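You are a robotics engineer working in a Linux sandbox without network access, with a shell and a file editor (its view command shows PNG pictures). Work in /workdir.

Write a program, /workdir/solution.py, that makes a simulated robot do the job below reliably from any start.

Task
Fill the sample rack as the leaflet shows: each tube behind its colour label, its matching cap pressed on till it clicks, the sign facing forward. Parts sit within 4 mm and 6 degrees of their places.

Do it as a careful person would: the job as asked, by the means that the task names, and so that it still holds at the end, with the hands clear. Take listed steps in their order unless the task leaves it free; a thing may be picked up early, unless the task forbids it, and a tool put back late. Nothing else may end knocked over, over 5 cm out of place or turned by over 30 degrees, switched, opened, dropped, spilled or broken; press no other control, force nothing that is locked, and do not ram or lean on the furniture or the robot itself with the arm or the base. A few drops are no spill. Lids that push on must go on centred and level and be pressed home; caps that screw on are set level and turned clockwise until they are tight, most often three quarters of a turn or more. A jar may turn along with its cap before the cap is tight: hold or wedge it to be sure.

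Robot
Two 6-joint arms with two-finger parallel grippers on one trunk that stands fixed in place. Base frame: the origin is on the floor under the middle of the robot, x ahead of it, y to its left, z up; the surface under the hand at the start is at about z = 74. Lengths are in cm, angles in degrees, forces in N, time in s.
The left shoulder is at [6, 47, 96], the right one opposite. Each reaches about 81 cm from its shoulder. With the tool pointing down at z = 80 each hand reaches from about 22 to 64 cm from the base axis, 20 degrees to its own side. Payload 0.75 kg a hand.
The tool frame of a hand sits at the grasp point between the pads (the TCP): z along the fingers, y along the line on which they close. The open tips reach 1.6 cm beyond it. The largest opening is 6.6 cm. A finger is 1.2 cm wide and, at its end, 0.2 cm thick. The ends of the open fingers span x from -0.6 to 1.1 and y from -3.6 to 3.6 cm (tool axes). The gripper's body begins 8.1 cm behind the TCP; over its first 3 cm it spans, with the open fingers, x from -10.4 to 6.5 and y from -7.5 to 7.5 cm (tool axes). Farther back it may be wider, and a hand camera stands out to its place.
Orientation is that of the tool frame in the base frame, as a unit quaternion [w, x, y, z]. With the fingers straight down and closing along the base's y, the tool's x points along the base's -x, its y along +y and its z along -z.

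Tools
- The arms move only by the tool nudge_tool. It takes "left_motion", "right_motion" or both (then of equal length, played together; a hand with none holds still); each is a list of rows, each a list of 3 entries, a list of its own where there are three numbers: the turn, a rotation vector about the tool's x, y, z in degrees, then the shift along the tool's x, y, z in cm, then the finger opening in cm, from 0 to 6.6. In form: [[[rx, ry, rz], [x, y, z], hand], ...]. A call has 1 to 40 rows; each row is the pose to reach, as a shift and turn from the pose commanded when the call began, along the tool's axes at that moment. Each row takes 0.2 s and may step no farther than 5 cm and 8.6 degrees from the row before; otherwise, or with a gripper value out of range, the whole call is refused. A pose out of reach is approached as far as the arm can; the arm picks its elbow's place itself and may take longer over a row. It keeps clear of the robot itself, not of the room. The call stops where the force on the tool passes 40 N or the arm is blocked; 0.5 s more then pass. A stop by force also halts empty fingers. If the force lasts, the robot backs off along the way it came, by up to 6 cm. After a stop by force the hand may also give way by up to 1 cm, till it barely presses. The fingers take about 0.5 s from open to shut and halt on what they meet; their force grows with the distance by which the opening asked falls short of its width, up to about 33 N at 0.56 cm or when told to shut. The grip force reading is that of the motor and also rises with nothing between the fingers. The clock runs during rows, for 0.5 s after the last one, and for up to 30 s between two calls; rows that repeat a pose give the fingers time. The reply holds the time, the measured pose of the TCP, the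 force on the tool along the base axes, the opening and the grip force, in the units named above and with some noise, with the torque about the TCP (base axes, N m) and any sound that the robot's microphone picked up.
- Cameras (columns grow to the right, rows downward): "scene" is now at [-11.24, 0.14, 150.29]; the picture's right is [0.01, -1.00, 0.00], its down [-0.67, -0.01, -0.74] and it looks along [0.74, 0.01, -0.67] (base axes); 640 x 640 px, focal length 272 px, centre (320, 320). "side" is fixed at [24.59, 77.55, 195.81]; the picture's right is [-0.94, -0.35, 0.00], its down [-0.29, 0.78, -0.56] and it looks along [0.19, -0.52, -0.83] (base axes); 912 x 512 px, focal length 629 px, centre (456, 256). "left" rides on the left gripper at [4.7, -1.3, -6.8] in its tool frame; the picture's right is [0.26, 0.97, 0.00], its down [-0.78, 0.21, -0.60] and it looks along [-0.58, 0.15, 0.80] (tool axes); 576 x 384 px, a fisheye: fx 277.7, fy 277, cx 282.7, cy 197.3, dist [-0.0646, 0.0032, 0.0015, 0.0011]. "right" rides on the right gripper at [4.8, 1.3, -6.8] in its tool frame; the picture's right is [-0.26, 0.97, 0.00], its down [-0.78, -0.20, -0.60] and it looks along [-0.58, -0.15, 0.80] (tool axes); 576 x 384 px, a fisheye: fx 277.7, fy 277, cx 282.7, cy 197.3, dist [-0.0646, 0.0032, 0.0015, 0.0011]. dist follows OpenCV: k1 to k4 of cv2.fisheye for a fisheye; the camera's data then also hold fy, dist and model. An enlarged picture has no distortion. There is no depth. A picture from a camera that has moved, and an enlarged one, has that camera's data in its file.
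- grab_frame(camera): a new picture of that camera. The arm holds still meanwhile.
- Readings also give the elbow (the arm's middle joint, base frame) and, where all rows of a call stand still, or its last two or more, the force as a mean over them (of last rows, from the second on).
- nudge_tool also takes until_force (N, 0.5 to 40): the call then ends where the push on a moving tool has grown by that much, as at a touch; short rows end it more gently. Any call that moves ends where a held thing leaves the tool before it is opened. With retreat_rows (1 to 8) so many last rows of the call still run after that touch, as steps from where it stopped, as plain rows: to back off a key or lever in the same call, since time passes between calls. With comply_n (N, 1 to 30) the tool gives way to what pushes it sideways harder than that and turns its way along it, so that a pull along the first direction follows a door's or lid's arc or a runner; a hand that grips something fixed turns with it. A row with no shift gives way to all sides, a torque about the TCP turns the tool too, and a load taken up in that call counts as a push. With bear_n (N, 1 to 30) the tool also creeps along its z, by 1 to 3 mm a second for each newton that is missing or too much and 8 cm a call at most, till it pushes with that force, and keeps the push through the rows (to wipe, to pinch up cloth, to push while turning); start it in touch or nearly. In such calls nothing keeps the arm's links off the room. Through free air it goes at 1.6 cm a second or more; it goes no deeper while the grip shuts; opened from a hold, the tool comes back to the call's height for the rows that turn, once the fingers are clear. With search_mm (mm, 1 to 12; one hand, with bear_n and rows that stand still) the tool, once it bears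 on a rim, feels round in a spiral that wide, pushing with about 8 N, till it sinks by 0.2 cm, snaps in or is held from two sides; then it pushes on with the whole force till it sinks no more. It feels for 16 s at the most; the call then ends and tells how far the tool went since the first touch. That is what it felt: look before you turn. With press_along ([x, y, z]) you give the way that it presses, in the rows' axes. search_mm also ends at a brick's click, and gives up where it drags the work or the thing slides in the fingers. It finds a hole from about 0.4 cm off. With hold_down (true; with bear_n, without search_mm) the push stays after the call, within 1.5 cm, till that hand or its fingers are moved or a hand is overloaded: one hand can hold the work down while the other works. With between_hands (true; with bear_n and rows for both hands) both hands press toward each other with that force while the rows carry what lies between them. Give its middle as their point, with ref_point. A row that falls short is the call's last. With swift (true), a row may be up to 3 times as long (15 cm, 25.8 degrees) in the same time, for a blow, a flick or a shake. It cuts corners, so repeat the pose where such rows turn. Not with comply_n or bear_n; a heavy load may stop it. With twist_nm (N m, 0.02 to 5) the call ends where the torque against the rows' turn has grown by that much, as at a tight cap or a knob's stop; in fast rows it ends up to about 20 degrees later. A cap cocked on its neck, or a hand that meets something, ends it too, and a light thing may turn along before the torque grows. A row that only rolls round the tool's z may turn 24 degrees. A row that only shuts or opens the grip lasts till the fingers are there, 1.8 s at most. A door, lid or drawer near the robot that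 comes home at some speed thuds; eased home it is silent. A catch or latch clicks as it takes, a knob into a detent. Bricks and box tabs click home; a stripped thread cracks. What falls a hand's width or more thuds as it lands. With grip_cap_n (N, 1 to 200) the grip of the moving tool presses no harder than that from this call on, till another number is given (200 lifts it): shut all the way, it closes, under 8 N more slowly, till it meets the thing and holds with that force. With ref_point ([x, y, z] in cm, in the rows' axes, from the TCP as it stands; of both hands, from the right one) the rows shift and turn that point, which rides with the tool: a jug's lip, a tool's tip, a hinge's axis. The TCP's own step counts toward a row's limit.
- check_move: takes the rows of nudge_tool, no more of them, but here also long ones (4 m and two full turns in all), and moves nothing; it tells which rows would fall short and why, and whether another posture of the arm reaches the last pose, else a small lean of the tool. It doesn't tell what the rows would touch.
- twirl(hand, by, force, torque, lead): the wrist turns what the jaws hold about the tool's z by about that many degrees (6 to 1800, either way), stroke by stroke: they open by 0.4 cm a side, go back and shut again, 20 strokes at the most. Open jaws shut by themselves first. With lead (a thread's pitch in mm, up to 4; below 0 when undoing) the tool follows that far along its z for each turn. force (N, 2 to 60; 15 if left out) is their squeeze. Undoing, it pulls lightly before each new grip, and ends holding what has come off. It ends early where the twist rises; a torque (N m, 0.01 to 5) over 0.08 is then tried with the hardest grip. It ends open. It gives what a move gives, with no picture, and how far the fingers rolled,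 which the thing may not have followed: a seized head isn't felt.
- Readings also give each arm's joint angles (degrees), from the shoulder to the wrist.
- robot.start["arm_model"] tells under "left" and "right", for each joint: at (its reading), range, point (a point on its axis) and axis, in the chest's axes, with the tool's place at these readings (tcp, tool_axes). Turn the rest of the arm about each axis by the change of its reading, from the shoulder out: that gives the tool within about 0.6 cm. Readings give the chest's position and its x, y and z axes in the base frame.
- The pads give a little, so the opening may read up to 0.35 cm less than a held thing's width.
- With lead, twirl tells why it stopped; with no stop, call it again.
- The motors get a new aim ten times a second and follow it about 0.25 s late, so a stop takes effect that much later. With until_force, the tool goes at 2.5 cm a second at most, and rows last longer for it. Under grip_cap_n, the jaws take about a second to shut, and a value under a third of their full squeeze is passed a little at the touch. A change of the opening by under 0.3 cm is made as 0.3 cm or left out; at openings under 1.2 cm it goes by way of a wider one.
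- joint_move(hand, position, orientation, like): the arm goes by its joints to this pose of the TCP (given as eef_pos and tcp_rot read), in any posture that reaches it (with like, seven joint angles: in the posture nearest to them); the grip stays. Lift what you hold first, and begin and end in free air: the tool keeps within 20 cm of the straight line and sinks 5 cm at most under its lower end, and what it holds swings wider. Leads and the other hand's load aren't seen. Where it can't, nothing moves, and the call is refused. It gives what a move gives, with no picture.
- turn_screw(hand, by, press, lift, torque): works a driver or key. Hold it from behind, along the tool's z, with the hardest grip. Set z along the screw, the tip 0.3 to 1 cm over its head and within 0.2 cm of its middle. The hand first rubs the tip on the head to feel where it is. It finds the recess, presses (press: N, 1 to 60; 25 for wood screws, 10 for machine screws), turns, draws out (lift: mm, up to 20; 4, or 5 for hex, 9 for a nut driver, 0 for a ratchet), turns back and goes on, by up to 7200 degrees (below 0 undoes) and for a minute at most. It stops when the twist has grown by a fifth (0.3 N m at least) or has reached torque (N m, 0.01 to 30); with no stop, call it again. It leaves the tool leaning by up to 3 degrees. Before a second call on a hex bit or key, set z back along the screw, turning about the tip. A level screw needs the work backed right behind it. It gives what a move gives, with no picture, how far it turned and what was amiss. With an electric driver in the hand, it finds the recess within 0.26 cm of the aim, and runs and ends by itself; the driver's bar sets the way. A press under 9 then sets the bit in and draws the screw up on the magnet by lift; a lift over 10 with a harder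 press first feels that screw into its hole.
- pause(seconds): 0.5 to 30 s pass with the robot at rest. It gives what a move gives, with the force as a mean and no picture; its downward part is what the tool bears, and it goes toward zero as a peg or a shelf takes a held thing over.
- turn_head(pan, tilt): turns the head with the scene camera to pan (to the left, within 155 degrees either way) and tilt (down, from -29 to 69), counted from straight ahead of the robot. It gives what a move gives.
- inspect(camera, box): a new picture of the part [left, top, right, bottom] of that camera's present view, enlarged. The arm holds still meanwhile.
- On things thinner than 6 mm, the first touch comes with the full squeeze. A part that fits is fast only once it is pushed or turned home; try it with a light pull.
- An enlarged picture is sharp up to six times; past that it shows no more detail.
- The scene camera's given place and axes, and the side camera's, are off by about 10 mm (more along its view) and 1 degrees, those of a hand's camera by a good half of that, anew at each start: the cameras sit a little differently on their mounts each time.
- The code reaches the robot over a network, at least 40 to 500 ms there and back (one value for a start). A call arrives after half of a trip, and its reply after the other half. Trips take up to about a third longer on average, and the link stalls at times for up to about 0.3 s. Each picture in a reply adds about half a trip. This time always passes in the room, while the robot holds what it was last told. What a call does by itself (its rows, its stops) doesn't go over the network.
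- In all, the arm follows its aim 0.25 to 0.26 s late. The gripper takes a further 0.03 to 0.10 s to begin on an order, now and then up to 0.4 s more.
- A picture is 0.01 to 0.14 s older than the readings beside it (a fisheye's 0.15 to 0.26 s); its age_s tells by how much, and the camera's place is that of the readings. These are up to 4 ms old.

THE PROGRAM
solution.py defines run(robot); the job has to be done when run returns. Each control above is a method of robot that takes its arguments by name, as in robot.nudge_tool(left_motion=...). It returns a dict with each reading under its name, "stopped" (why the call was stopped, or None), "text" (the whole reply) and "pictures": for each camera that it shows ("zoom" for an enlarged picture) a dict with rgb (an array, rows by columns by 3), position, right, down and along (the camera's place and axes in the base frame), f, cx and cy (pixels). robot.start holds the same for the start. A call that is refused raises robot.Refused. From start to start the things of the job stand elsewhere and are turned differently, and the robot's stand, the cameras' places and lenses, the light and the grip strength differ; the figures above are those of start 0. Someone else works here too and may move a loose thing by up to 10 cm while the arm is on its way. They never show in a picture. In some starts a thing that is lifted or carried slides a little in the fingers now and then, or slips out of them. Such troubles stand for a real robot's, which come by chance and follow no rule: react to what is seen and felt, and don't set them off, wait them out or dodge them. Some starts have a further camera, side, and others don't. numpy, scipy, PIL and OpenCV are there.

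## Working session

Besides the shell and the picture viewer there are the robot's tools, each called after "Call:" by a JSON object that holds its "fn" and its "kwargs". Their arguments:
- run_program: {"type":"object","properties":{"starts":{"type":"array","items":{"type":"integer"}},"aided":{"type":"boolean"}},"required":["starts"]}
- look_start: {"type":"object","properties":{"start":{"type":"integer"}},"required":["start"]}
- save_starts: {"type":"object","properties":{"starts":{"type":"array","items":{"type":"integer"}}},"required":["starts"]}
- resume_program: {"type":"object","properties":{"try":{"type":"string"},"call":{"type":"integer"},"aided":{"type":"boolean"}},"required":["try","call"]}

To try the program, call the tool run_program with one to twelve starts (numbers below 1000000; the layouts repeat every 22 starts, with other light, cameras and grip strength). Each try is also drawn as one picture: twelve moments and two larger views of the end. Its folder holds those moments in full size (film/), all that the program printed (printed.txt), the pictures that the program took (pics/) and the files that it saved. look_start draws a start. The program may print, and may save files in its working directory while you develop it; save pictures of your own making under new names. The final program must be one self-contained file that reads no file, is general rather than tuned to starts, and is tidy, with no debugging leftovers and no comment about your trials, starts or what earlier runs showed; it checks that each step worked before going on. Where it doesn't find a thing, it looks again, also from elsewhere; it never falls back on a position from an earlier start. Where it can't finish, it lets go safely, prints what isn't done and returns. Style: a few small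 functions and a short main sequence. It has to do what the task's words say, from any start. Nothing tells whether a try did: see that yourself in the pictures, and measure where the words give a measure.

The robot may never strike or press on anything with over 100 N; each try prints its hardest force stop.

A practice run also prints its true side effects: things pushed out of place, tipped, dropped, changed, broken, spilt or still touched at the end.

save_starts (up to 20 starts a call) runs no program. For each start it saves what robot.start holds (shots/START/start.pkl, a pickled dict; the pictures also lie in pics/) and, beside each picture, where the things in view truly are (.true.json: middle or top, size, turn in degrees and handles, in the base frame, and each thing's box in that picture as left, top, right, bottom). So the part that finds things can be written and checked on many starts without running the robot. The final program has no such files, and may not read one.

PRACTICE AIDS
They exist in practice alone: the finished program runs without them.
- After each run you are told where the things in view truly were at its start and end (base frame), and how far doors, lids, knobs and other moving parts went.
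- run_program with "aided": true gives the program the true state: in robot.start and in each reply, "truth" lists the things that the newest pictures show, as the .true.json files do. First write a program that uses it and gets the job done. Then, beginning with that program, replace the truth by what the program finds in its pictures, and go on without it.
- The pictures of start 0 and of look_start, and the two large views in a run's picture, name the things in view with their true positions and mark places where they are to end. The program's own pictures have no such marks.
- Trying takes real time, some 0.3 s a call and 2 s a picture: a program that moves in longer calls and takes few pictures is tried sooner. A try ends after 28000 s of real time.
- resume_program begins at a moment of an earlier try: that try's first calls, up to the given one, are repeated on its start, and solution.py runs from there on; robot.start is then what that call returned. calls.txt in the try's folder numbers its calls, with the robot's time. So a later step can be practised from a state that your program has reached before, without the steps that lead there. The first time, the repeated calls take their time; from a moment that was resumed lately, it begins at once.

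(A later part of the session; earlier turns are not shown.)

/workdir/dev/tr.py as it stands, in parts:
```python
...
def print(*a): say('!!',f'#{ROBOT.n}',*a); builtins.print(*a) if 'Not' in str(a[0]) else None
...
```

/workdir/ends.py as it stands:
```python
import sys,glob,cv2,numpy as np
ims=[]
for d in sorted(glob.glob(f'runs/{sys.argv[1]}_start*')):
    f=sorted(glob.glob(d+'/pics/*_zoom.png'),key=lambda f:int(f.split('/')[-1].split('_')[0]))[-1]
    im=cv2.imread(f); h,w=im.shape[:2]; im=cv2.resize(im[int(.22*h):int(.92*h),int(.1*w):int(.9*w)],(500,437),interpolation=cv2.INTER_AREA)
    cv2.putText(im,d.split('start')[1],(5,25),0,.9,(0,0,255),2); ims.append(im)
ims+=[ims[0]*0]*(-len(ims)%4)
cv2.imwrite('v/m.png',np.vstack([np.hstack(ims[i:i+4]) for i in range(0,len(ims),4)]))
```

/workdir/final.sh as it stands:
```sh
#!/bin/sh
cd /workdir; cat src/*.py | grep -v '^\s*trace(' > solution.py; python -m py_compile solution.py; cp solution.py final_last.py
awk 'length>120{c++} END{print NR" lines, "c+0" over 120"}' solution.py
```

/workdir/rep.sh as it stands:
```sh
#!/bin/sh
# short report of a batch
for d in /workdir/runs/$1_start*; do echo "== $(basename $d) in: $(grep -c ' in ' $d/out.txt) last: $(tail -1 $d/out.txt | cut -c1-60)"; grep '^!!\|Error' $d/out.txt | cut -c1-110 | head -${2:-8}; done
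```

Call:
{"fn": "run_program", "kwargs": {"starts": [184,116,130,105]}}

```text
start 184: the program ran to its end; ended at 1229 s after 783 calls; force stops 0; side effects: none; picture: runs/065_start184/film.png
truly, at the start (base frame, cm): sample rack middle [60.0, -10.4, 79.9], turned -102.0 degrees; black button tube middle [59.3, 24.6, 78.8], turned -80.0 degrees; red button tube middle [63.5, -34.0, 78.8], turned -67.0 degrees; blue button tube middle [58.8, 17.3, 78.8], turned -15.0 degrees; yellow button tube middle [52.5, -44.8, 78.8], turned 134.0 degrees; green button tube middle [52.3, 17.5, 78.8], turned -86.0 degrees; pink button tube middle [63.7, -43.0, 78.8], turned -84.0 degrees; orange button tube middle [51.1, 11.4, 78.8], turned -75.0 degrees; purple button tube middle [58.4, -37.2, 78.8], turned -59.0 degrees; header sign middle [66.7, 19.9, 79.2], turned -96.0 degrees; black tube cap middle [52.7, -30.2, 75.0], turned 109.0 degrees; red tube cap middle [51.1, 28.1, 75.0], turned 8.0 degrees; blue tube cap middle [32.3, -39.3, 75.0], turned -170.0 degrees; yellow tube cap middle [44.8, 2.1, 75.0], turned -118.0 degrees; green tube cap middle [41.5, -22.1, 75.0], turned 47.0 degrees; pink tube cap middle [35.4, 11.9, 75.0], turned -33.0 degrees
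truly, at the end (base frame, cm): sample rack middle [36.2, -1.5, 79.9], turned -90.0 degrees; black button tube middle [31.7, 9.9, 79.8], turned -33.0 degrees; red button tube middle [31.6, 3.4, 79.8], turned -54.0 degrees; blue button tube middle [31.8, -3.2, 79.8], turned 8.0 degrees; yellow button tube middle [31.7, -9.6, 79.8], turned -170.0 degrees; green button tube middle [38.1, 6.6, 83.0], turned -61.0 degrees; pink button tube middle [38.1, 0.2, 83.0], turned -46.0 degrees; orange button tube middle [38.1, -6.4, 83.0], turned 71.0 degrees; purple button tube middle [38.2, -12.8, 83.0], turned -33.0 degrees; header sign middle [42.5, -1.4, 88.7], turned -90.0 degrees; black tube cap middle [31.7, 9.9, 84.4], turned 142.0 degrees; red tube cap middle [31.6, 3.4, 84.4], turned 27.0 degrees; blue tube cap middle [31.8, -3.2, 84.4], turned 120.0 degrees; yellow tube cap middle [31.7, -9.6, 84.4], turned -124.0 degrees; green tube cap middle [38.1, 6.6, 87.6], turned 25.0 degrees; pink tube cap middle [38.1, 0.2, 87.6], turned 36.0 degrees

start 116: the program ran to its end; ended at 1170 s after 797 calls; force stops 0; side effects: none; picture: runs/065_start116/film.png
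truly, at the start (base frame, cm): sample rack middle [61.2, -11.1, 79.9], turned -74.0 degrees; black button tube middle [61.7, 27.5, 78.8], turned -119.0 degrees; red button tube middle [45.9, -20.8, 78.8], turned -110.0 degrees; blue button tube middle [61.5, 19.6, 78.8], turned -45.0 degrees; yellow button tube middle [63.1, -35.3, 78.8], turned -126.0 degrees; green button tube middle [51.2, 17.2, 78.8], turned -75.0 degrees; pink button tube middle [52.5, -43.1, 78.8], turned -96.0 degrees; orange button tube middle [53.0, 12.2, 78.8], turned -89.0 degrees; purple button tube middle [52.5, -31.1, 78.8], turned -127.0 degrees; header sign middle [69.4, 17.9, 79.2], turned -110.0 degrees; black tube cap middle [37.9, -27.6, 75.0], turned 134.0 degrees; red tube cap middle [38.6, 21.5, 75.0], turned -37.0 degrees; blue tube cap middle [36.6, -38.7, 75.0], turned -137.0 degrees; yellow tube cap middle [36.1, 7.1, 75.0], turned -66.0 degrees; green tube cap middle [45.1, -33.6, 75.0], turned 64.0 degrees; pink tube cap middle [53.1, 24.1, 75.0], turned -65.0 degrees
truly, at the end (base frame, cm): sample rack middle [37.2, -3.2, 79.9], turned -89.0 degrees; black button tube middle [32.6, 8.1, 79.8], turned -109.0 degrees; red button tube middle [32.6, 1.7, 79.8], turned -120.0 degrees; blue button tube middle [32.7, -4.9, 79.8], turned -24.0 degrees; yellow button tube middle [32.7, -11.5, 79.8], turned -101.0 degrees; green button tube middle [38.9, 5.0, 83.0], turned -47.0 degrees; pink button tube middle [39.0, -1.6, 83.0], turned -46.0 degrees; orange button tube middle [39.1, -8.1, 83.0], turned -45.0 degrees; purple button tube middle [39.3, -14.6, 83.0], turned -117.0 degrees; header sign middle [43.4, -3.0, 88.7], turned -89.0 degrees; black tube cap middle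 [32.6, 8.1, 84.4], turned 93.0 degrees; red tube cap middle [32.6, 1.7, 84.4], turned -46.0 degrees; blue tube cap middle [32.7, -4.9, 84.4], turned 163.0 degrees; yellow tube cap middle [32.7, -11.5, 84.4], turned -145.0 degrees; green tube cap middle [38.9, 5.0, 87.6], turned 155.0 degrees; pink tube cap middle [39.0, -1.6, 87.6], turned -105.0 degrees

start 130: the program ran to its end; ended at 1337 s after 855 calls; force stops 0; side effects: none; picture: runs/065_start130/film.png
truly, at the start (base frame, cm): sample rack middle [56.1, 3.0, 79.9], turned 5.0 degrees; black button tube middle [56.5, 43.9, 78.8], turned -61.0 degrees; red button tube middle [60.2, -16.8, 78.8], turned -83.0 degrees; blue button tube middle [39.6, 21.4, 78.8], turned -134.0 degrees; yellow button tube middle [59.2, -27.3, 78.8], turned -120.0 degrees; green button tube middle [51.1, 33.6, 78.8], turned 44.0 degrees; pink button tube middle [56.1, -33.8, 78.8], turned -91.0 degrees; orange button tube middle [46.9, 15.1, 78.8], turned -107.0 degrees; purple button tube middle [51.9, -17.6, 78.8], turned 116.0 degrees; header sign middle [61.2, 26.1, 79.2], turned -75.0 degrees; black tube cap middle [34.9, -16.2, 75.0], turned 84.0 degrees; red tube cap middle [51.3, 25.7, 75.0], turned 0.0 degrees; blue tube cap middle [34.9, -40.6, 75.0], turned 168.0 degrees; yellow tube cap middle [36.3, 11.1, 75.0], turned -125.0 degrees; green tube cap middle [41.9, -22.9, 75.0], turned 104.0 degrees; pink tube cap middle [39.0, 28.4, 75.0], turned -64.0 degrees
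truly, at the end (base frame, cm): sample rack middle [35.3, -0.5, 79.9], turned -92.0 degrees; black button tube middle [31.3, 11.1, 79.8], turned -70.0 degrees; red button tube middle [30.9, 4.5, 79.8], turned -82.0 degrees; blue button tube middle [30.7, -2.0, 79.8], turned -92.0 degrees; yellow button tube middle [30.4, -8.5, 79.8], turned -104.0 degrees; green button tube middle [37.6, 7.5, 83.0], turned 54.0 degrees; pink button tube middle [37.2, 1.0, 83.0], turned -81.0 degrees; orange button tube middle [36.9, -5.5, 83.0], turned -97.0 degrees; purple button tube middle [36.7, -12.0, 83.0], turned 119.0 degrees; header sign middle [41.6, -0.7, 88.7], turned -93.0 degrees; black tube cap middle [31.3, 11.1, 84.4], turned 165.0 degrees; red tube cap middle [30.9, 4.5, 84.4], turned 18.0 degrees; blue tube cap middle [30.7, -2.0, 84.4], turned 159.0 degrees; yellow tube cap middle [30.4, -8.5, 84.4], turned 132.0 degrees; green tube cap middle [37.6, 7.5, 87.6], turned -175.0 degrees; pink tube cap middle [37.2, 1.0, 87.6], turned -44.0 degrees

start 105: the program ran to its end; ended at 1202 s after 749 calls; force stops 0; side effects: none; picture: runs/065_start105/film.png
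truly, at the start (base frame, cm): sample rack middle [58.6, -10.2, 79.9], turned -87.0 degrees; black button tube middle [64.3, 28.5, 78.8], turned -153.0 degrees; red button tube middle [56.1, -29.7, 78.8], turned -88.0 degrees; blue button tube middle [63.0, 9.7, 78.8], turned 66.0 degrees; yellow button tube middle [64.8, -35.7, 78.8], turned -64.0 degrees; green button tube middle [59.1, 18.6, 78.8], turned -75.0 degrees; pink button tube middle [55.7, -44.9, 78.8], turned -98.0 degrees; orange button tube middle [53.1, 13.0, 78.8], turned 40.0 degrees; purple button tube middle [56.4, -38.8, 78.8], turned -123.0 degrees; header sign middle [74.6, 16.9, 79.2], turned -102.0 degrees; black tube cap middle [36.4, -34.2, 75.0], turned 108.0 degrees; red tube cap middle [36.9, 22.9, 75.0], turned -31.0 degrees; blue tube cap middle [32.9, -47.4, 75.0], turned -172.0 degrees; yellow tube cap middle [39.9, 7.1, 75.0], turned -74.0 degrees; green tube cap middle [43.9, -21.0, 75.0], turned 94.0 degrees; pink tube cap middle [44.6, 15.4, 75.0], turned -43.0 degrees
truly, at the end (base frame, cm): sample rack middle [35.9, -1.7, 79.9], turned -85.0 degrees; black button tube middle [30.6, 9.2, 79.8], turned -140.0 degrees; red button tube middle [31.0, 2.7, 79.8], turned -74.0 degrees; blue button tube middle [31.6, -3.7, 79.8], turned 103.0 degrees; yellow button tube middle [32.1, -10.2, 79.8], turned -47.0 degrees; green button tube middle [37.0, 6.6, 83.0], turned -32.0 degrees; pink button tube middle [37.6, 0.0, 83.0], turned -98.0 degrees; orange button tube middle [38.2, -6.5, 83.0], turned 97.0 degrees; purple button tube middle [38.9, -13.0, 83.0], turned -97.0 degrees; header sign middle [42.3, -1.1, 88.7], turned -85.0 degrees; black tube cap middle [30.6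, 9.2, 84.4], turned -156.0 degrees; red tube cap middle [31.0, 2.7, 84.4], turned -72.0 degrees; blue tube cap middle [31.6, -3.7, 84.4], turned 134.0 degrees; yellow tube cap middle [32.1, -10.2, 84.4], turned 38.0 degrees; green tube cap middle [37.0, 6.6, 87.6], turned 25.0 degrees; pink tube cap middle [37.6, 0.0, 87.6], turned -56.0 degrees
```

```bash
cd /workdir && ./rep.sh 065 && for d in runs/065_start*; do echo "== $d"; grep -a 'hold . .* tube' $d/out.txt | awk '$NF>1.5' | cut -c1-110; done; grep -a -B1 -A0 'hold . .* tube' runs/065_start*/out.txt | grep -a -A1 ' press ' | grep -a hold | awk '{print $(NF)}' | tr '\n' ' '
```

```text
== 065_start105 in: 17 last: !! #749 The rack is filled.
!! #749 The rack is filled.
== 065_start116 in: 17 last: !! #797 The rack is filled.
!! #650 the red cap has been moved
!! #797 The rack is filled.
== 065_start130 in: 17 last: !! #855 The rack is filled.
!! #855 The rack is filled.
== 065_start184 in: 17 last: !! #783 The rack is filled.
!! #86 the green cap has been moved
!! #783 The rack is filled.
== runs/065_start105
#562 hold r yellow tube tilt 22 w 2.55 fit [0.00 0.00 -0.20] sup 1.00 gain 9.8 
#564 hold r yellow tube tilt 22 w 2.55 fit [0.00 0.00 -0.20] sup 1.00 gain 10.8 
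#570 hold r yellow tube tilt 22 w 2.55 fit [-1.00 0.00 -0.25] sup 1.00 gain 5.0 
== runs/065_start116
#496 hold l black tube tilt 22 w 2.54 fit [0.00 -0.00 -0.95] sup 1.00 gain 6.1 
#498 hold l black tube tilt 22 w 2.54 fit [0.00 -0.00 -0.95] sup 1.00 gain 5.5 
#508 hold l black tube tilt 22 w 2.54 fit [1.00 -0.00 -0.95] sup 1.00 gain 3.5 
#575 hold l blue tube tilt 22 w 2.54 fit [3.00 -0.00 -0.00] sup 1.00 gain 3.4 
== runs/065_start130
#359 hold r pink tube tilt 22 w 2.56 fit [-1.00 -0.00 -0.65] sup 1.00 gain 13.8 
#361 hold r pink tube tilt 21 w 2.56 fit [-1.00 -0.00 -0.65] sup 1.00 gain 11.9 
#371 hold r pink tube tilt 21 w 2.56 fit [2.00 0.00 -0.65] sup 1.00 gain 11.4 
#436 hold r purple tube tilt 14 w 2.56 fit [-9.00 0.00 -0.05] sup 1.00 gain 2.9 
#604 hold r red tube tilt 22 w 2.57 fit [-1.00 0.00 -0.80] sup 1.00 gain 5.6 
#606 hold r red tube tilt 21 w 2.57 fit [-1.00 -0.00 -0.80] sup 1.00 gain 6.4 
#612 hold r red tube tilt 21 w 2.57 fit [1.00 -0.00 -0.80] sup 1.00 gain 4.8 
== runs/065_start184
-0.0 -0.0 0.0 0.0 0.0 0.0 0.0 5.0 -0.0 0.0 0.0 0.0 3.5 0.0 3.4 0.8 0.0 11.4 0.0 2.9 0.0 4.8 0.0 -0.0 1.2 0.8 0.0 0.7 -0.0 0.0 0.0 0.0 
```

```bash
cd /workdir && ./final.sh && cp solution.py final_066.py && cp -r src src_066 && grep -n "open(\|pickle\|trace('\|truth\|TODO" solution.py | head; python -m pyflakes solution.py 2>/dev/null | head; diff final_064.py solution.py | grep -c '^[<>]'
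```

```text
1585 lines, 0 over 120
78
```

Call:
{"fn": "run_program", "kwargs": {"starts": [187,188,189,190,191,192,193,194,195,196,197,198]}}

```text
start 187: the program ran to its end; ended at 1129 s after 772 calls; force stops 0; side effects: none; picture: runs/066_start187/film.png
truly, at the start (base frame, cm): sample rack middle [56.2, -1.5, 79.9], turned -92.0 degrees; black button tube middle [63.2, 43.3, 78.8], turned -76.0 degrees; red button tube middle [57.3, -20.4, 78.8], turned -95.0 degrees; blue button tube middle [52.6, 26.6, 78.8], turned -88.0 degrees; yellow button tube middle [58.3, -33.3, 78.8], turned -83.0 degrees; green button tube middle [52.1, 37.8, 78.8], turned -121.0 degrees; pink button tube middle [54.6, -37.8, 78.8], turned -3.0 degrees; orange button tube middle [55.8, 21.9, 78.8], turned -104.0 degrees; purple button tube middle [51.7, -27.4, 78.8], turned -110.0 degrees; header sign middle [62.0, 29.5, 79.2], turned -89.0 degrees; black tube cap middle [33.2, -18.6, 75.0], turned 107.0 degrees; red tube cap middle [40.1, 32.4, 75.0], turned -48.0 degrees; blue tube cap middle [35.3, -39.5, 75.0], turned -145.0 degrees; yellow tube cap middle [41.5, 17.8, 75.0], turned -104.0 degrees; green tube cap middle [39.6, -16.2, 75.0], turned 67.0 degrees; pink tube cap middle [34.8, 23.6, 75.0], turned 131.0 degrees
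truly, at the end (base frame, cm): sample rack middle [34.9, -1.3, 79.9], turned -89.0 degrees; black button tube middle [30.2, 9.9, 79.8], turned -23.0 degrees; red button tube middle [30.3, 3.5, 79.8], turned -77.0 degrees; blue button tube middle [30.5, -3.1, 79.8], turned -75.0 degrees; yellow button tube middle [30.6, -9.6, 79.8], turned -62.0 degrees; green button tube middle [36.6, 6.9, 83.0], turned -114.0 degrees; pink button tube middle [36.7, 0.3, 83.0], turned 13.0 degrees; orange button tube middle [36.9, -6.2, 83.0], turned -98.0 degrees; purple button tube middle [37.2, -12.7, 83.0], turned -99.0 degrees; header sign middle [41.3, -1.1, 88.7], turned -89.0 degrees; black tube cap middle [30.2, 9.9, 84.4], turned 56.0 degrees; red tube cap middle [30.3, 3.5, 84.4], turned -28.0 degrees; blue tube cap middle [30.5, -3.1, 84.4], turned 156.0 degrees; yellow tube cap middle [30.6, -9.6, 84.4], turned -162.0 degrees; green tube cap middle [36.6, 6.9, 87.6], turned 105.0 degrees; pink tube cap middle [36.7, 0.3, 87.6], turned 71.0 degrees
The rack is filled.

start 188: the program ran to its end; ended at 1525 s after 801 calls; force stops 0; side effects: none; picture: runs/066_start188/film.png
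truly, at the start (base frame, cm): sample rack middle [58.6, -10.9, 79.9], turned -90.0 degrees; black button tube middle [40.2, 22.6, 78.8], turned -100.0 degrees; red button tube middle [43.1, -24.6, 78.8], turned -67.0 degrees; blue button tube middle [62.1, 12.1, 78.8], turned -111.0 degrees; yellow button tube middle [61.0, -41.5, 78.8], turned -122.0 degrees; green button tube middle [59.8, 20.3, 78.8], turned -96.0 degrees; pink button tube middle [54.1, -52.6, 78.8], turned -63.0 degrees; orange button tube middle [53.4, 9.8, 78.8], turned -111.0 degrees; purple button tube middle [64.3, -32.0, 78.8], turned -56.0 degrees; header sign middle [72.8, 17.9, 79.2], turned -129.0 degrees; black tube cap middle [32.8, -25.1, 75.0], turned 143.0 degrees; red tube cap middle [51.6, 26.6, 75.0], turned -4.0 degrees; blue tube cap middle [33.9, -38.3, 75.0], turned 146.0 degrees; yellow tube cap middle [47.2, 4.5, 75.0], turned -56.0 degrees; green tube cap middle [40.6, -30.2, 75.0], turned 57.0 degrees; pink tube cap middle [38.9, 8.5, 75.0], turned -179.0 degrees
truly, at the end (base frame, cm): sample rack middle [35.4, -1.8, 79.9], turned -89.0 degrees; black button tube middle [30.8, 9.5, 79.8], turned -62.0 degrees; red button tube middle [30.8, 3.0, 79.8], turned -9.0 degrees; blue button tube middle [30.9, -3.4, 79.8], turned -84.0 degrees; yellow button tube middle [30.9, -10.0, 79.8], turned -100.0 degrees; green button tube middle [37.2, 6.5, 83.0], turned -77.0 degrees; pink button tube middle [37.2, -0.2, 83.0], turned -35.0 degrees; orange button tube middle [37.3, -6.6, 83.0], turned -113.0 degrees; purple button tube middle [37.5, -13.2, 83.0], turned -33.0 degrees; header sign middle [41.7, -1.6, 88.7], turned -89.0 degrees; black tube cap middle [30.8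, 9.5, 84.4], turned 84.0 degrees; red tube cap middle [30.8, 3.0, 84.4], turned -15.0 degrees; blue tube cap middle [30.9, -3.4, 84.4], turned -124.0 degrees; yellow tube cap middle [30.9, -10.0, 84.4], turned -67.0 degrees; green tube cap middle [37.2, 6.5, 87.6], turned 17.0 degrees; pink tube cap middle [37.2, -0.2, 87.6], turned -153.0 degrees
The rack is filled.

start 189: the program ran to its end; ended at 1234 s after 793 calls; force stops 0; side effects: none; picture: runs/066_start189/film.png
truly, at the start (base frame, cm): sample rack middle [50.9, -0.6, 79.9], turned 155.0 degrees; black button tube middle [61.9, 42.3, 78.8], turned -117.0 degrees; red button tube middle [58.4, -23.6, 78.8], turned -122.0 degrees; blue button tube middle [61.2, 17.0, 78.8], turned 106.0 degrees; yellow button tube middle [58.5, -31.4, 78.8], turned 101.0 degrees; green button tube middle [57.9, 31.1, 78.8], turned -90.0 degrees; pink button tube middle [50.9, -34.8, 78.8], turned -73.0 degrees; orange button tube middle [51.5, 21.2, 78.8], turned -117.0 degrees; purple button tube middle [52.7, -18.0, 78.8], turned -107.0 degrees; header sign middle [66.7, 30.9, 79.2], turned -88.0 degrees; black tube cap middle [39.6, -27.7, 75.0], turned 120.0 degrees; red tube cap middle [35.1, 32.9, 75.0], turned -34.0 degrees; blue tube cap middle [41.6, -39.6, 75.0], turned -151.0 degrees; yellow tube cap middle [38.0, 18.9, 75.0], turned -30.0 degrees; green tube cap middle [51.4, -24.0, 75.0], turned 93.0 degrees; pink tube cap middle [47.2, 33.0, 75.0], turned -24.0 degrees
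truly, at the end (base frame, cm): sample rack middle [36.0, -1.1, 79.9], turned -92.0 degrees; black button tube middle [32.0, 10.4, 79.8], turned -125.0 degrees; red button tube middle [31.7, 3.9, 79.8], turned -157.0 degrees; blue button tube middle [31.4, -2.6, 79.8], turned 127.0 degrees; yellow button tube middle [31.1, -9.1, 79.8], turned 113.0 degrees; green button tube middle [38.3, 6.9, 83.0], turned -80.0 degrees; pink button tube middle [37.9, 0.4, 83.0], turned -89.0 degrees; orange button tube middle [37.6, -6.0, 83.0], turned -98.0 degrees; purple button tube middle [37.5, -12.6, 83.0], turned 9.0 degrees; header sign middle [42.3, -1.4, 88.7], turned -92.0 degrees; black tube cap middle [32.0, 10.4, 84.4], turned 54.0 degrees; red tube cap middle [31.7, 3.9, 84.4], turned -14.0 degrees; blue tube cap middle [31.4, -2.6, 84.4], turned -166.0 degrees; yellow tube cap middle [31.1, -9.1, 84.4], turned 41.0 degrees; green tube cap middle [38.3, 6.9, 87.6], turned 124.0 degrees; pink tube cap middle [37.9, 0.4, 87.6], turned -101.0 degrees
the purple tube has slid in the fingers
the black cap is not in the fingers
The rack is filled.

start 190: the program ran to its end; ended at 1360 s after 765 calls; force stops 0; side effects: none; picture: runs/066_start190/film.png
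truly, at the start (base frame, cm): sample rack middle [56.5, -0.7, 79.9], turned -100.0 degrees; black button tube middle [58.0, 44.9, 78.8], turned -177.0 degrees; red button tube middle [63.5, -24.3, 78.8], turned -66.0 degrees; blue button tube middle [53.7, 27.9, 78.8], turned -55.0 degrees; yellow button tube middle [58.2, -31.6, 78.8], turned -67.0 degrees; green button tube middle [52.5, 34.2, 78.8], turned -79.0 degrees; pink button tube middle [58.1, -40.6, 78.8], turned -115.0 degrees; orange button tube middle [42.8, 12.5, 78.8], turned -70.0 degrees; purple button tube middle [41.1, -13.3, 78.8], turned -119.0 degrees; header sign middle [63.6, 32.8, 79.2], turned -65.0 degrees; black tube cap middle [55.4, -25.2, 75.0], turned 118.0 degrees; red tube cap middle [36.3, 28.8, 75.0], turned 15.0 degrees; blue tube cap middle [34.8, -40.1, 75.0], turned -155.0 degrees; yellow tube cap middle [42.2, 20.6, 75.0], turned -88.0 degrees; green tube cap middle [47.8, -20.9, 75.0], turned 66.0 degrees; pink tube cap middle [46.7, 30.3, 75.0], turned -63.0 degrees
truly, at the end (base frame, cm): sample rack middle [36.9, -1.8, 79.9], turned -89.0 degrees; black button tube middle [32.2, 9.5, 79.8], turned -154.0 degrees; red button tube middle [32.2, 3.1, 79.8], turned -55.0 degrees; blue button tube middle [32.4, -3.5, 79.8], turned -46.0 degrees; yellow button tube middle [32.5, -10.0, 79.8], turned -55.0 degrees; green button tube middle [38.7, 6.3, 83.0], turned -50.0 degrees; pink button tube middle [38.7, -0.2, 83.0], turned -100.0 degrees; orange button tube middle [38.8, -6.7, 83.0], turned -148.0 degrees; purple button tube middle [39.0, -13.2, 83.0], turned -123.0 degrees; header sign middle [43.2, -1.7, 88.7], turned -89.0 degrees; black tube cap middle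 [32.2, 9.5, 84.4], turned 117.0 degrees; red tube cap middle [32.2, 3.1, 84.4], turned 46.0 degrees; blue tube cap middle [32.4, -3.5, 84.4], turned 144.0 degrees; yellow tube cap middle [32.5, -10.0, 84.4], turned -70.0 degrees; green tube cap middle [38.7, 6.3, 87.6], turned 120.0 degrees; pink tube cap middle [38.7, -0.2, 87.6], turned -114.0 degrees
the green cap has been moved
The rack is filled.

start 191: the program ran to its end; ended at 1242 s after 751 calls; force stops 0; side effects: none; picture: runs/066_start191/film.png
truly, at the start (base frame, cm): sample rack middle [58.9, 9.0, 79.9], turned -93.0 degrees; black button tube middle [39.1, 44.2, 78.8], turned -23.0 degrees; red button tube middle [56.9, -9.7, 78.8], turned -82.0 degrees; blue button tube middle [57.8, 38.0, 78.8], turned -92.0 degrees; yellow button tube middle [63.1, -23.8, 78.8], turned -114.0 degrees; green button tube middle [51.6, 40.1, 78.8], turned -115.0 degrees; pink button tube middle [57.5, -22.8, 78.8], turned 14.0 degrees; orange button tube middle [59.5, 28.9, 78.8], turned -53.0 degrees; purple button tube middle [51.4, -11.7, 78.8], turned -54.0 degrees; header sign middle [70.5, 40.7, 79.2], turned -82.0 degrees; black tube cap middle [36.7, -16.5, 75.0], turned 118.0 degrees; red tube cap middle [52.0, 46.2, 75.0], turned 17.0 degrees; blue tube cap middle [42.7, -33.9, 75.0], turned 159.0 degrees; yellow tube cap middle [42.9, 29.2, 75.0], turned -87.0 degrees; green tube cap middle [32.2, 1.8, 75.0], turned 97.0 degrees; pink tube cap middle [41.7, 37.1, 75.0], turned -132.0 degrees
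truly, at the end (base frame, cm): sample rack middle [36.1, -1.8, 79.9], turned -87.0 degrees; black button tube middle [31.0, 9.3, 79.8], turned -38.0 degrees; red button tube middle [31.4, 2.8, 79.8], turned -77.0 degrees; blue button tube middle [31.6, -3.6, 79.8], turned -76.0 degrees; yellow button tube middle [32.1, -10.1, 79.8], turned -98.0 degrees; green button tube middle [37.6, 6.5, 83.0], turned -104.0 degrees; pink button tube middle [37.9, -0.2, 83.0], turned 17.0 degrees; orange button tube middle [38.3, -6.6, 83.0], turned -64.0 degrees; purple button tube middle [38.7, -13.1, 83.0], turned -70.0 degrees; header sign middle [42.4, -1.4, 88.7], turned -87.0 degrees; black tube cap middle [31.0, 9.3, 84.4], turned 82.0 degrees; red tube cap middle [31.4, 2.8, 84.4], turned -14.0 degrees; blue tube cap middle [31.6, -3.6, 84.4], turned 131.0 degrees; yellow tube cap middle [32.1, -10.1, 84.4], turned -177.0 degrees; green tube cap middle [37.6, 6.5, 87.6], turned 121.0 degrees; pink tube cap middle [37.9, -0.2, 87.6], turned 110.0 degrees
The rack is filled.

start 192: the program ran to its end; ended at 1125 s after 776 calls; force stops 0; side effects: none; picture: runs/066_start192/film.png
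truly, at the start (base frame, cm): sample rack middle [55.0, -5.9, 79.9], turned 5.0 degrees; black button tube middle [51.1, 41.9, 78.8], turned 155.0 degrees; red button tube middle [59.2, -23.5, 78.8], turned -122.0 degrees; blue button tube middle [37.6, 19.1, 78.8], turned 133.0 degrees; yellow button tube middle [62.1, -29.4, 78.8], turned -95.0 degrees; green button tube middle [55.8, 30.7, 78.8], turned -114.0 degrees; pink button tube middle [63.9, -37.9, 78.8], turned -80.0 degrees; orange button tube middle [44.4, 13.7, 78.8], turned -92.0 degrees; purple button tube middle [64.6, -22.2, 78.8], turned -104.0 degrees; header sign middle [75.6, 18.1, 79.2], turned -103.0 degrees; black tube cap middle [51.8, -26.4, 75.0], turned 95.0 degrees; red tube cap middle [55.2, 20.0, 75.0], turned 28.0 degrees; blue tube cap middle [32.6, -28.8, 75.0], turned 152.0 degrees; yellow tube cap middle [56.1, 8.8, 75.0], turned -127.0 degrees; green tube cap middle [33.0, -12.2, 75.0], turned 56.0 degrees; pink tube cap middle [36.7, 24.3, 75.0], turned -88.0 degrees
truly, at the end (base frame, cm): sample rack middle [34.3, -1.6, 79.9], turned -90.0 degrees; black button tube middle [29.8, 9.7, 79.8], turned 160.0 degrees; red button tube middle [29.7, 3.2, 79.8], turned -71.0 degrees; blue button tube middle [29.8, -3.1, 79.8], turned 169.0 degrees; yellow button tube middle [29.9, -9.8, 79.8], turned -79.0 degrees; green button tube middle [36.1, 6.6, 83.0], turned -101.0 degrees; pink button tube middle [36.2, 0.0, 83.0], turned -56.0 degrees; orange button tube middle [36.2, -6.5, 83.0], turned -117.0 degrees; purple button tube middle [36.3, -13.0, 83.0], turned -121.0 degrees; header sign middle [40.6, -1.5, 88.7], turned -90.0 degrees; black tube cap middle [29.8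, 9.7, 84.4], turned 85.0 degrees; red tube cap middle [29.7, 3.2, 84.4], turned 8.0 degrees; blue tube cap middle [29.8, -3.1, 84.4], turned 82.0 degrees; yellow tube cap middle [29.9, -9.8, 84.4], turned 134.0 degrees; green tube cap middle [36.1, 6.6, 87.6], turned -22.0 degrees; pink tube cap middle [36.2, 0.0, 87.6], turned -149.0 degrees
The rack is filled.

start 193: the program ran to its end; ended at 1544 s after 884 calls; force stops 0; side effects: none; picture: runs/066_start193/film.png
truly, at the start (base frame, cm): sample rack middle [58.6, -10.2, 79.9], turned -87.0 degrees; black button tube middle [64.3, 28.5, 78.8], turned -153.0 degrees; red button tube middle [56.1, -29.7, 78.8], turned -88.0 degrees; blue button tube middle [63.0, 9.7, 78.8], turned 66.0 degrees; yellow button tube middle [64.8, -35.7, 78.8], turned -64.0 degrees; green button tube middle [59.1, 18.6, 78.8], turned -75.0 degrees; pink button tube middle [55.7, -44.9, 78.8], turned -98.0 degrees; orange button tube middle [53.1, 13.0, 78.8], turned 40.0 degrees; purple button tube middle [56.4, -38.8, 78.8], turned -123.0 degrees; header sign middle [74.6, 16.9, 79.2], turned -102.0 degrees; black tube cap middle [36.4, -34.2, 75.0], turned 108.0 degrees; red tube cap middle [36.9, 22.9, 75.0], turned -31.0 degrees; blue tube cap middle [32.9, -47.4, 75.0], turned -172.0 degrees; yellow tube cap middle [39.9, 7.1, 75.0], turned -74.0 degrees; green tube cap middle [43.9, -21.0, 75.0], turned 94.0 degrees; pink tube cap middle [44.6, 15.4, 75.0], turned -43.0 degrees
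truly, at the end (base frame, cm): sample rack middle [36.3, -1.8, 79.9], turned -85.0 degrees; black button tube middle [27.1, 23.2, 75.4], turned -159.0 degrees; red button tube middle [31.5, 2.8, 79.8], turned -78.0 degrees; blue button tube middle [31.9, -3.8, 79.8], turned 94.0 degrees; yellow button tube middle [32.5, -10.2, 79.8], turned -44.0 degrees; green button tube middle [37.4, 6.6, 83.0], turned -50.0 degrees; pink button tube middle [38.0, 0.1, 83.0], turned -99.0 degrees; orange button tube middle [38.7, -6.4, 83.0], turned 85.0 degrees; purple button tube middle [39.3, -13.0, 83.0], turned -102.0 degrees; header sign middle [74.6, 16.9, 79.2], turned -102.0 degrees; black tube cap middle [50.9, -39.7, 75.0], turned -28.0 degrees; red tube cap middle [36.9, 22.9, 75.0], turned -31.0 degrees; blue tube cap middle [32.9, -47.4, 75.0], turned -172.0 degrees; yellow tube cap middle [39.1, 36.7, 75.0], turned 16.0 degrees; green tube cap middle [37.4, 6.6, 87.6], turned 25.0 degrees; pink tube cap middle [38.0, 0.1, 87.6], turned -57.0 degrees
the black cap does not go home
the black cap does not go home
the black cap does not go home
the black cap does not go home
the black cap does not go home
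the black cap does not go home
the black cap does not go home
the black cap does not go home
Not done: black cap, red cap, blue cap, yellow cap, sign

start 194: the program ran to its end; ended at 1394 s after 842 calls; force stops 0; side effects: none; picture: runs/066_start194/film.png
truly, at the start (base frame, cm): sample rack middle [63.7, -10.8, 79.9], turned -79.0 degrees; black button tube middle [60.2, 25.2, 78.8], turned -97.0 degrees; red button tube middle [47.3, -21.5, 78.8], turned -85.0 degrees; blue button tube middle [45.0, 5.3, 78.8], turned -113.0 degrees; yellow button tube middle [64.0, -34.6, 78.8], turned -88.0 degrees; green button tube middle [58.7, 10.5, 78.8], turned -110.0 degrees; pink button tube middle [53.8, -49.6, 78.8], turned -116.0 degrees; orange button tube middle [50.5, -1.6, 78.8], turned -71.0 degrees; purple button tube middle [64.5, -39.7, 78.8], turned -128.0 degrees; header sign middle [70.4, 20.1, 79.2], turned -126.0 degrees; black tube cap middle [39.9, -28.8, 75.0], turned 73.0 degrees; red tube cap middle [52.7, 11.5, 75.0], turned 51.0 degrees; blue tube cap middle [55.8, -37.4, 75.0], turned 178.0 degrees; yellow tube cap middle [36.7, 4.6, 75.0], turned -66.0 degrees; green tube cap middle [49.8, -34.8, 75.0], turned 41.0 degrees; pink tube cap middle [33.3, 11.4, 75.0], turned -90.0 degrees
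truly, at the end (base frame, cm): sample rack middle [36.3, -1.6, 79.9], turned -86.0 degrees; black button tube middle [31.1, 9.3, 79.8], turned -74.0 degrees; red button tube middle [31.4, 2.9, 79.8], turned -83.0 degrees; blue button tube middle [31.8, -3.6, 79.8], turned -58.0 degrees; yellow button tube middle [32.2, -9.9, 79.8], turned -70.0 degrees; green button tube middle [37.6, 6.6, 83.0], turned -84.0 degrees; pink button tube middle [38.0, 0.1, 83.0], turned -65.0 degrees; orange button tube middle [38.4, -6.4, 83.0], turned -170.0 degrees; purple button tube middle [39.0, -12.9, 83.0], turned -164.0 degrees; header sign middle [42.5, -1.1, 88.7], turned -86.0 degrees; black tube cap middle [31.1, 9.3, 84.4], turned 24.0 degrees; red tube cap middle [31.4, 2.9, 84.4], turned 130.0 degrees; blue tube cap middle [31.8, -3.6, 84.4], turned -163.0 degrees; yellow tube cap middle [32.2, -9.9, 84.4], turned 165.0 degrees; green tube cap middle [37.6, 6.6, 87.6], turned 122.0 degrees; pink tube cap middle [38.0, 0.1, 87.6], turned -78.0 degrees
The rack is filled.

start 195: the program ran to its end; ended at 1383 s after 853 calls; force stops 0; side effects: none; picture: runs/066_start195/film.png
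truly, at the start (base frame, cm): sample rack middle [53.7, -1.3, 79.9], turned -88.0 degrees; black button tube middle [65.3, 37.8, 78.8], turned -74.0 degrees; red button tube middle [42.0, -13.3, 78.8], turned -108.0 degrees; blue button tube middle [49.9, 26.4, 78.8], turned -68.0 degrees; yellow button tube middle [52.6, -32.8, 78.8], turned 135.0 degrees; green button tube middle [62.2, 24.7, 78.8], turned -76.0 degrees; pink button tube middle [59.1, -35.6, 78.8], turned -93.0 degrees; orange button tube middle [66.2, 11.0, 78.8], turned -108.0 degrees; purple button tube middle [54.2, -20.8, 78.8], turned -60.0 degrees; header sign middle [74.3, 30.1, 79.2], turned -118.0 degrees; black tube cap middle [41.1, -27.8, 75.0], turned 75.0 degrees; red tube cap middle [34.8, 32.7, 75.0], turned -13.0 degrees; blue tube cap middle [53.7, -43.8, 75.0], turned 167.0 degrees; yellow tube cap middle [35.1, 10.4, 75.0], turned -120.0 degrees; green tube cap middle [45.1, -21.6, 75.0], turned 68.0 degrees; pink tube cap middle [45.9, 18.6, 75.0], turned -166.0 degrees
truly, at the end (base frame, cm): sample rack middle [36.0, -1.3, 79.9], turned -90.0 degrees; black button tube middle [31.5, 10.1, 79.8], turned -59.0 degrees; red button tube middle [31.5, 3.7, 79.8], turned -101.0 degrees; blue button tube middle [31.5, -2.8, 79.8], turned -56.0 degrees; yellow button tube middle [31.6, -9.5, 79.8], turned 148.0 degrees; green button tube middle [38.0, 6.9, 83.0], turned -63.0 degrees; pink button tube middle [37.9, 0.4, 83.0], turned -74.0 degrees; orange button tube middle [37.9, -6.1, 83.0], turned -78.0 degrees; purple button tube middle [38.1, -12.7, 83.0], turned -60.0 degrees; header sign middle [42.3, -1.1, 88.7], turned -90.0 degrees; black tube cap middle [31.5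, 10.1, 84.4], turned 25.0 degrees; red tube cap middle [31.5, 3.7, 84.4], turned 15.0 degrees; blue tube cap middle [31.5, -2.8, 84.4], turned -165.0 degrees; yellow tube cap middle [31.6, -9.5, 84.4], turned -21.0 degrees; green tube cap middle [38.0, 6.9, 87.6], turned 67.0 degrees; pink tube cap middle [37.9, 0.4, 87.6], turned 144.0 degrees
the orange cap does not go home
the yellow cap has been moved
The rack is filled.

start 196: the program ran to its end; ended at 1255 s after 834 calls; force stops 0; side effects: none; picture: runs/066_start196/film.png
truly, at the start (base frame, cm): sample rack middle [56.1, 3.0, 79.9], turned 5.0 degrees; black button tube middle [56.5, 43.9, 78.8], turned -61.0 degrees; red button tube middle [60.2, -16.8, 78.8], turned -83.0 degrees; blue button tube middle [39.6, 21.4, 78.8], turned -134.0 degrees; yellow button tube middle [59.2, -27.3, 78.8], turned -120.0 degrees; green button tube middle [51.1, 33.7, 78.8], turned 44.0 degrees; pink button tube middle [56.1, -33.8, 78.8], turned -91.0 degrees; orange button tube middle [46.9, 15.1, 78.8], turned -107.0 degrees; purple button tube middle [51.9, -17.6, 78.8], turned 116.0 degrees; header sign middle [61.2, 26.1, 79.2], turned -75.0 degrees; black tube cap middle [34.9, -16.2, 75.0], turned 84.0 degrees; red tube cap middle [51.3, 25.8, 75.0], turned 0.0 degrees; blue tube cap middle [34.9, -40.6, 75.0], turned 168.0 degrees; yellow tube cap middle [36.3, 11.1, 75.0], turned -125.0 degrees; green tube cap middle [41.9, -22.9, 75.0], turned 104.0 degrees; pink tube cap middle [39.0, 28.5, 75.0], turned -64.0 degrees
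truly, at the end (base frame, cm): sample rack middle [34.5, -1.5, 79.9], turned -89.0 degrees; black button tube middle [29.9, 9.8, 79.8], turned -70.0 degrees; red button tube middle [29.9, 3.3, 79.8], turned -79.0 degrees; blue button tube middle [30.1, -3.1, 79.8], turned -100.0 degrees; yellow button tube middle [30.2, -9.7, 79.8], turned -110.0 degrees; green button tube middle [36.2, 6.8, 83.0], turned 59.0 degrees; pink button tube middle [36.3, 0.1, 83.0], turned -71.0 degrees; orange button tube middle [36.4, -6.3, 83.0], turned -56.0 degrees; purple button tube middle [36.7, -12.8, 83.0], turned 114.0 degrees; header sign middle [40.9, -1.3, 88.7], turned -89.0 degrees; black tube cap middle [29.9, 9.8, 84.4], turned 115.0 degrees; red tube cap middle [29.9, 3.3, 84.4], turned -12.0 degrees; blue tube cap middle [30.1, -3.1, 84.4], turned 105.0 degrees; yellow tube cap middle [30.2, -9.7, 84.4], turned -164.0 degrees; green tube cap middle [36.2, 6.8, 87.6], turned 103.0 degrees; pink tube cap middle [36.3, 0.1, 87.6], turned -34.0 degrees
The rack is filled.

start 197: the program ran to its end; ended at 1281 s after 839 calls; force stops 0; side effects: none; picture: runs/066_start197/film.png
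truly, at the start (base frame, cm): sample rack middle [57.6, 9.7, 79.9], turned -85.0 degrees; black button tube middle [53.2, 51.2, 78.8], turned -83.0 degrees; red button tube middle [61.3, -15.3, 78.8], turned -61.0 degrees; blue button tube middle [51.2, 37.8, 78.8], turned -59.0 degrees; yellow button tube middle [64.1, -27.5, 78.8], turned -77.0 degrees; green button tube middle [53.5, 43.2, 78.8], turned -92.0 degrees; pink button tube middle [64.0, -21.5, 78.8], turned -115.0 degrees; orange button tube middle [42.2, 24.0, 78.8], turned 123.0 degrees; purple button tube middle [40.4, -4.1, 78.8], turned -93.0 degrees; header sign middle [62.8, 39.8, 79.2], turned -112.0 degrees; black tube cap middle [33.0, -10.2, 75.0], turned 134.0 degrees; red tube cap middle [36.0, 36.0, 75.0], turned 61.0 degrees; blue tube cap middle [48.7, -34.6, 75.0], turned 170.0 degrees; yellow tube cap middle [51.8, 31.7, 75.0], turned -17.0 degrees; green tube cap middle [44.0, -14.9, 75.0], turned 53.0 degrees; pink tube cap middle [42.6, 35.4, 75.0], turned -47.0 degrees
truly, at the end (base frame, cm): sample rack middle [36.2, -0.1, 79.9], turned -86.0 degrees; black button tube middle [31.0, 10.9, 79.8], turned -73.0 degrees; red button tube middle [31.4, 4.4, 79.8], turned -60.0 degrees; blue button tube middle [31.8, -2.1, 79.8], turned -54.0 degrees; yellow button tube middle [32.3, -8.5, 79.8], turned -66.0 degrees; green button tube middle [37.6, 8.1, 83.0], turned -32.0 degrees; pink button tube middle [38.0, 1.6, 83.0], turned -144.0 degrees; orange button tube middle [38.4, -4.9, 83.0], turned 107.0 degrees; purple button tube middle [38.9, -11.2, 83.0], turned -119.0 degrees; header sign middle [42.5, 0.4, 88.7], turned -86.0 degrees; black tube cap middle [31.0,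 10.9, 84.4], turned 164.0 degrees; red tube cap middle [31.4, 4.4, 84.4], turned 78.0 degrees; blue tube cap middle [31.8, -2.1, 84.4], turned 164.0 degrees; yellow tube cap middle [32.3, -8.5, 84.4], turned -99.0 degrees; green tube cap middle [37.6, 8.1, 87.6], turned 144.0 degrees; pink tube cap middle [38.0, 1.6, 87.6], turned -121.0 degrees
the black cap does not go home
The rack is filled.

start 198: the program ran to its end; ended at 1364 s after 900 calls; force stops 0; side effects: none; picture: runs/066_start198/film.png
truly, at the start (base frame, cm): sample rack middle [62.7, 12.1, 79.9], turned -89.0 degrees; black button tube middle [54.6, 50.3, 78.8], turned -45.0 degrees; red button tube middle [58.9, -15.2, 78.8], turned -67.0 degrees; blue button tube middle [43.3, 25.5, 78.8], turned -112.0 degrees; yellow button tube middle [61.2, -24.4, 78.8], turned -121.0 degrees; green button tube middle [61.0, 32.2, 78.8], turned -62.0 degrees; pink button tube middle [50.3, -30.8, 78.8], turned -87.0 degrees; orange button tube middle [50.6, 18.1, 78.8], turned -106.0 degrees; purple button tube middle [51.7, -20.2, 78.8], turned -67.0 degrees; header sign middle [69.6, 41.2, 79.2], turned -59.0 degrees; black tube cap middle [33.7, -10.8, 75.0], turned 140.0 degrees; red tube cap middle [53.0, 39.3, 75.0], turned -5.0 degrees; blue tube cap middle [54.1, -36.6, 75.0], turned -163.0 degrees; yellow tube cap middle [49.8, 28.9, 75.0], turned -116.0 degrees; green tube cap middle [44.4, -10.3, 75.0], turned -124.0 degrees; pink tube cap middle [37.5, 32.1, 75.0], turned -45.0 degrees
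truly, at the end (base frame, cm): sample rack middle [34.5, -0.9, 79.9], turned -93.0 degrees; black button tube middle [30.6, 10.8, 79.8], turned -79.0 degrees; red button tube middle [30.2, 4.2, 79.8], turned -59.0 degrees; blue button tube middle [29.8, -2.1, 79.8], turned -82.0 degrees; yellow button tube middle [29.4, -8.8, 79.8], turned -104.0 degrees; green button tube middle [36.9, 7.2, 83.0], turned -49.0 degrees; pink button tube middle [36.5, 0.7, 83.0], turned -70.0 degrees; orange button tube middle [36.1, -5.8, 83.0], turned -125.0 degrees; purple button tube middle [35.8, -12.3, 83.0], turned -81.0 degrees; header sign middle [40.8, -1.1, 88.7], turned -93.0 degrees; black tube cap middle [30.6, 10.8, 84.4], turned -169.0 degrees; red tube cap middle [30.2, 4.2, 84.4], turned 6.0 degrees; blue tube cap middle [29.8, -2.1, 84.4], turned -142.0 degrees; yellow tube cap middle [29.4, -8.8, 84.4], turned -68.0 degrees; green tube cap middle [36.9, 7.2, 87.6], turned 121.0 degrees; pink tube cap middle [36.5, 0.6, 87.6], turned -56.0 degrees
the green cap has been moved
The rack is filled.
```

```bash
cd /workdir && python ends.py 066 && cp v/m.png v/ends066.png && python - <<'EOF'
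import re
L=[l.split() for l in open('runs/066_start193/calls.txt')]
s=''
for l in L[430:720]:
    s+= (f' [{l[0]}]' if l[3]=='inspect' else {'nudge_tool':'.','joint_move':'J'}.get(l[3],'?'))
print(s)
EOF
```

```text
 [431].. [434].. [437]. [439].............J. [455] [456] [457] [458]. [460]. [462]..... [468].J. [472]. [474]......... [484]...J. [490] [491] [492] [493]. [495]. [497].. [500].J. [504]. [506].... [511]...J. [517] [518] [519] [520]. [522]. [524]....... [532].J.. [537]. [539]......... [549]...J. [555] [556] [557] [558]. [560]. [562]..... [568].J. [572]. [574].... [579].... [584] [585] [586] [587]. [589]. [591].. [594].. [597]. [599].........J. [611]....... [619] [620] [621]. [623]. [625]... [629].J. [633]. [635].........J. [647]......J. [656] [657] [658]. [660]. [662]... [666].. [669]. [671]............J.. [687]......J. [696] [697] [698]. [700]. [702].. [705].J. [709]. [711]........J
```

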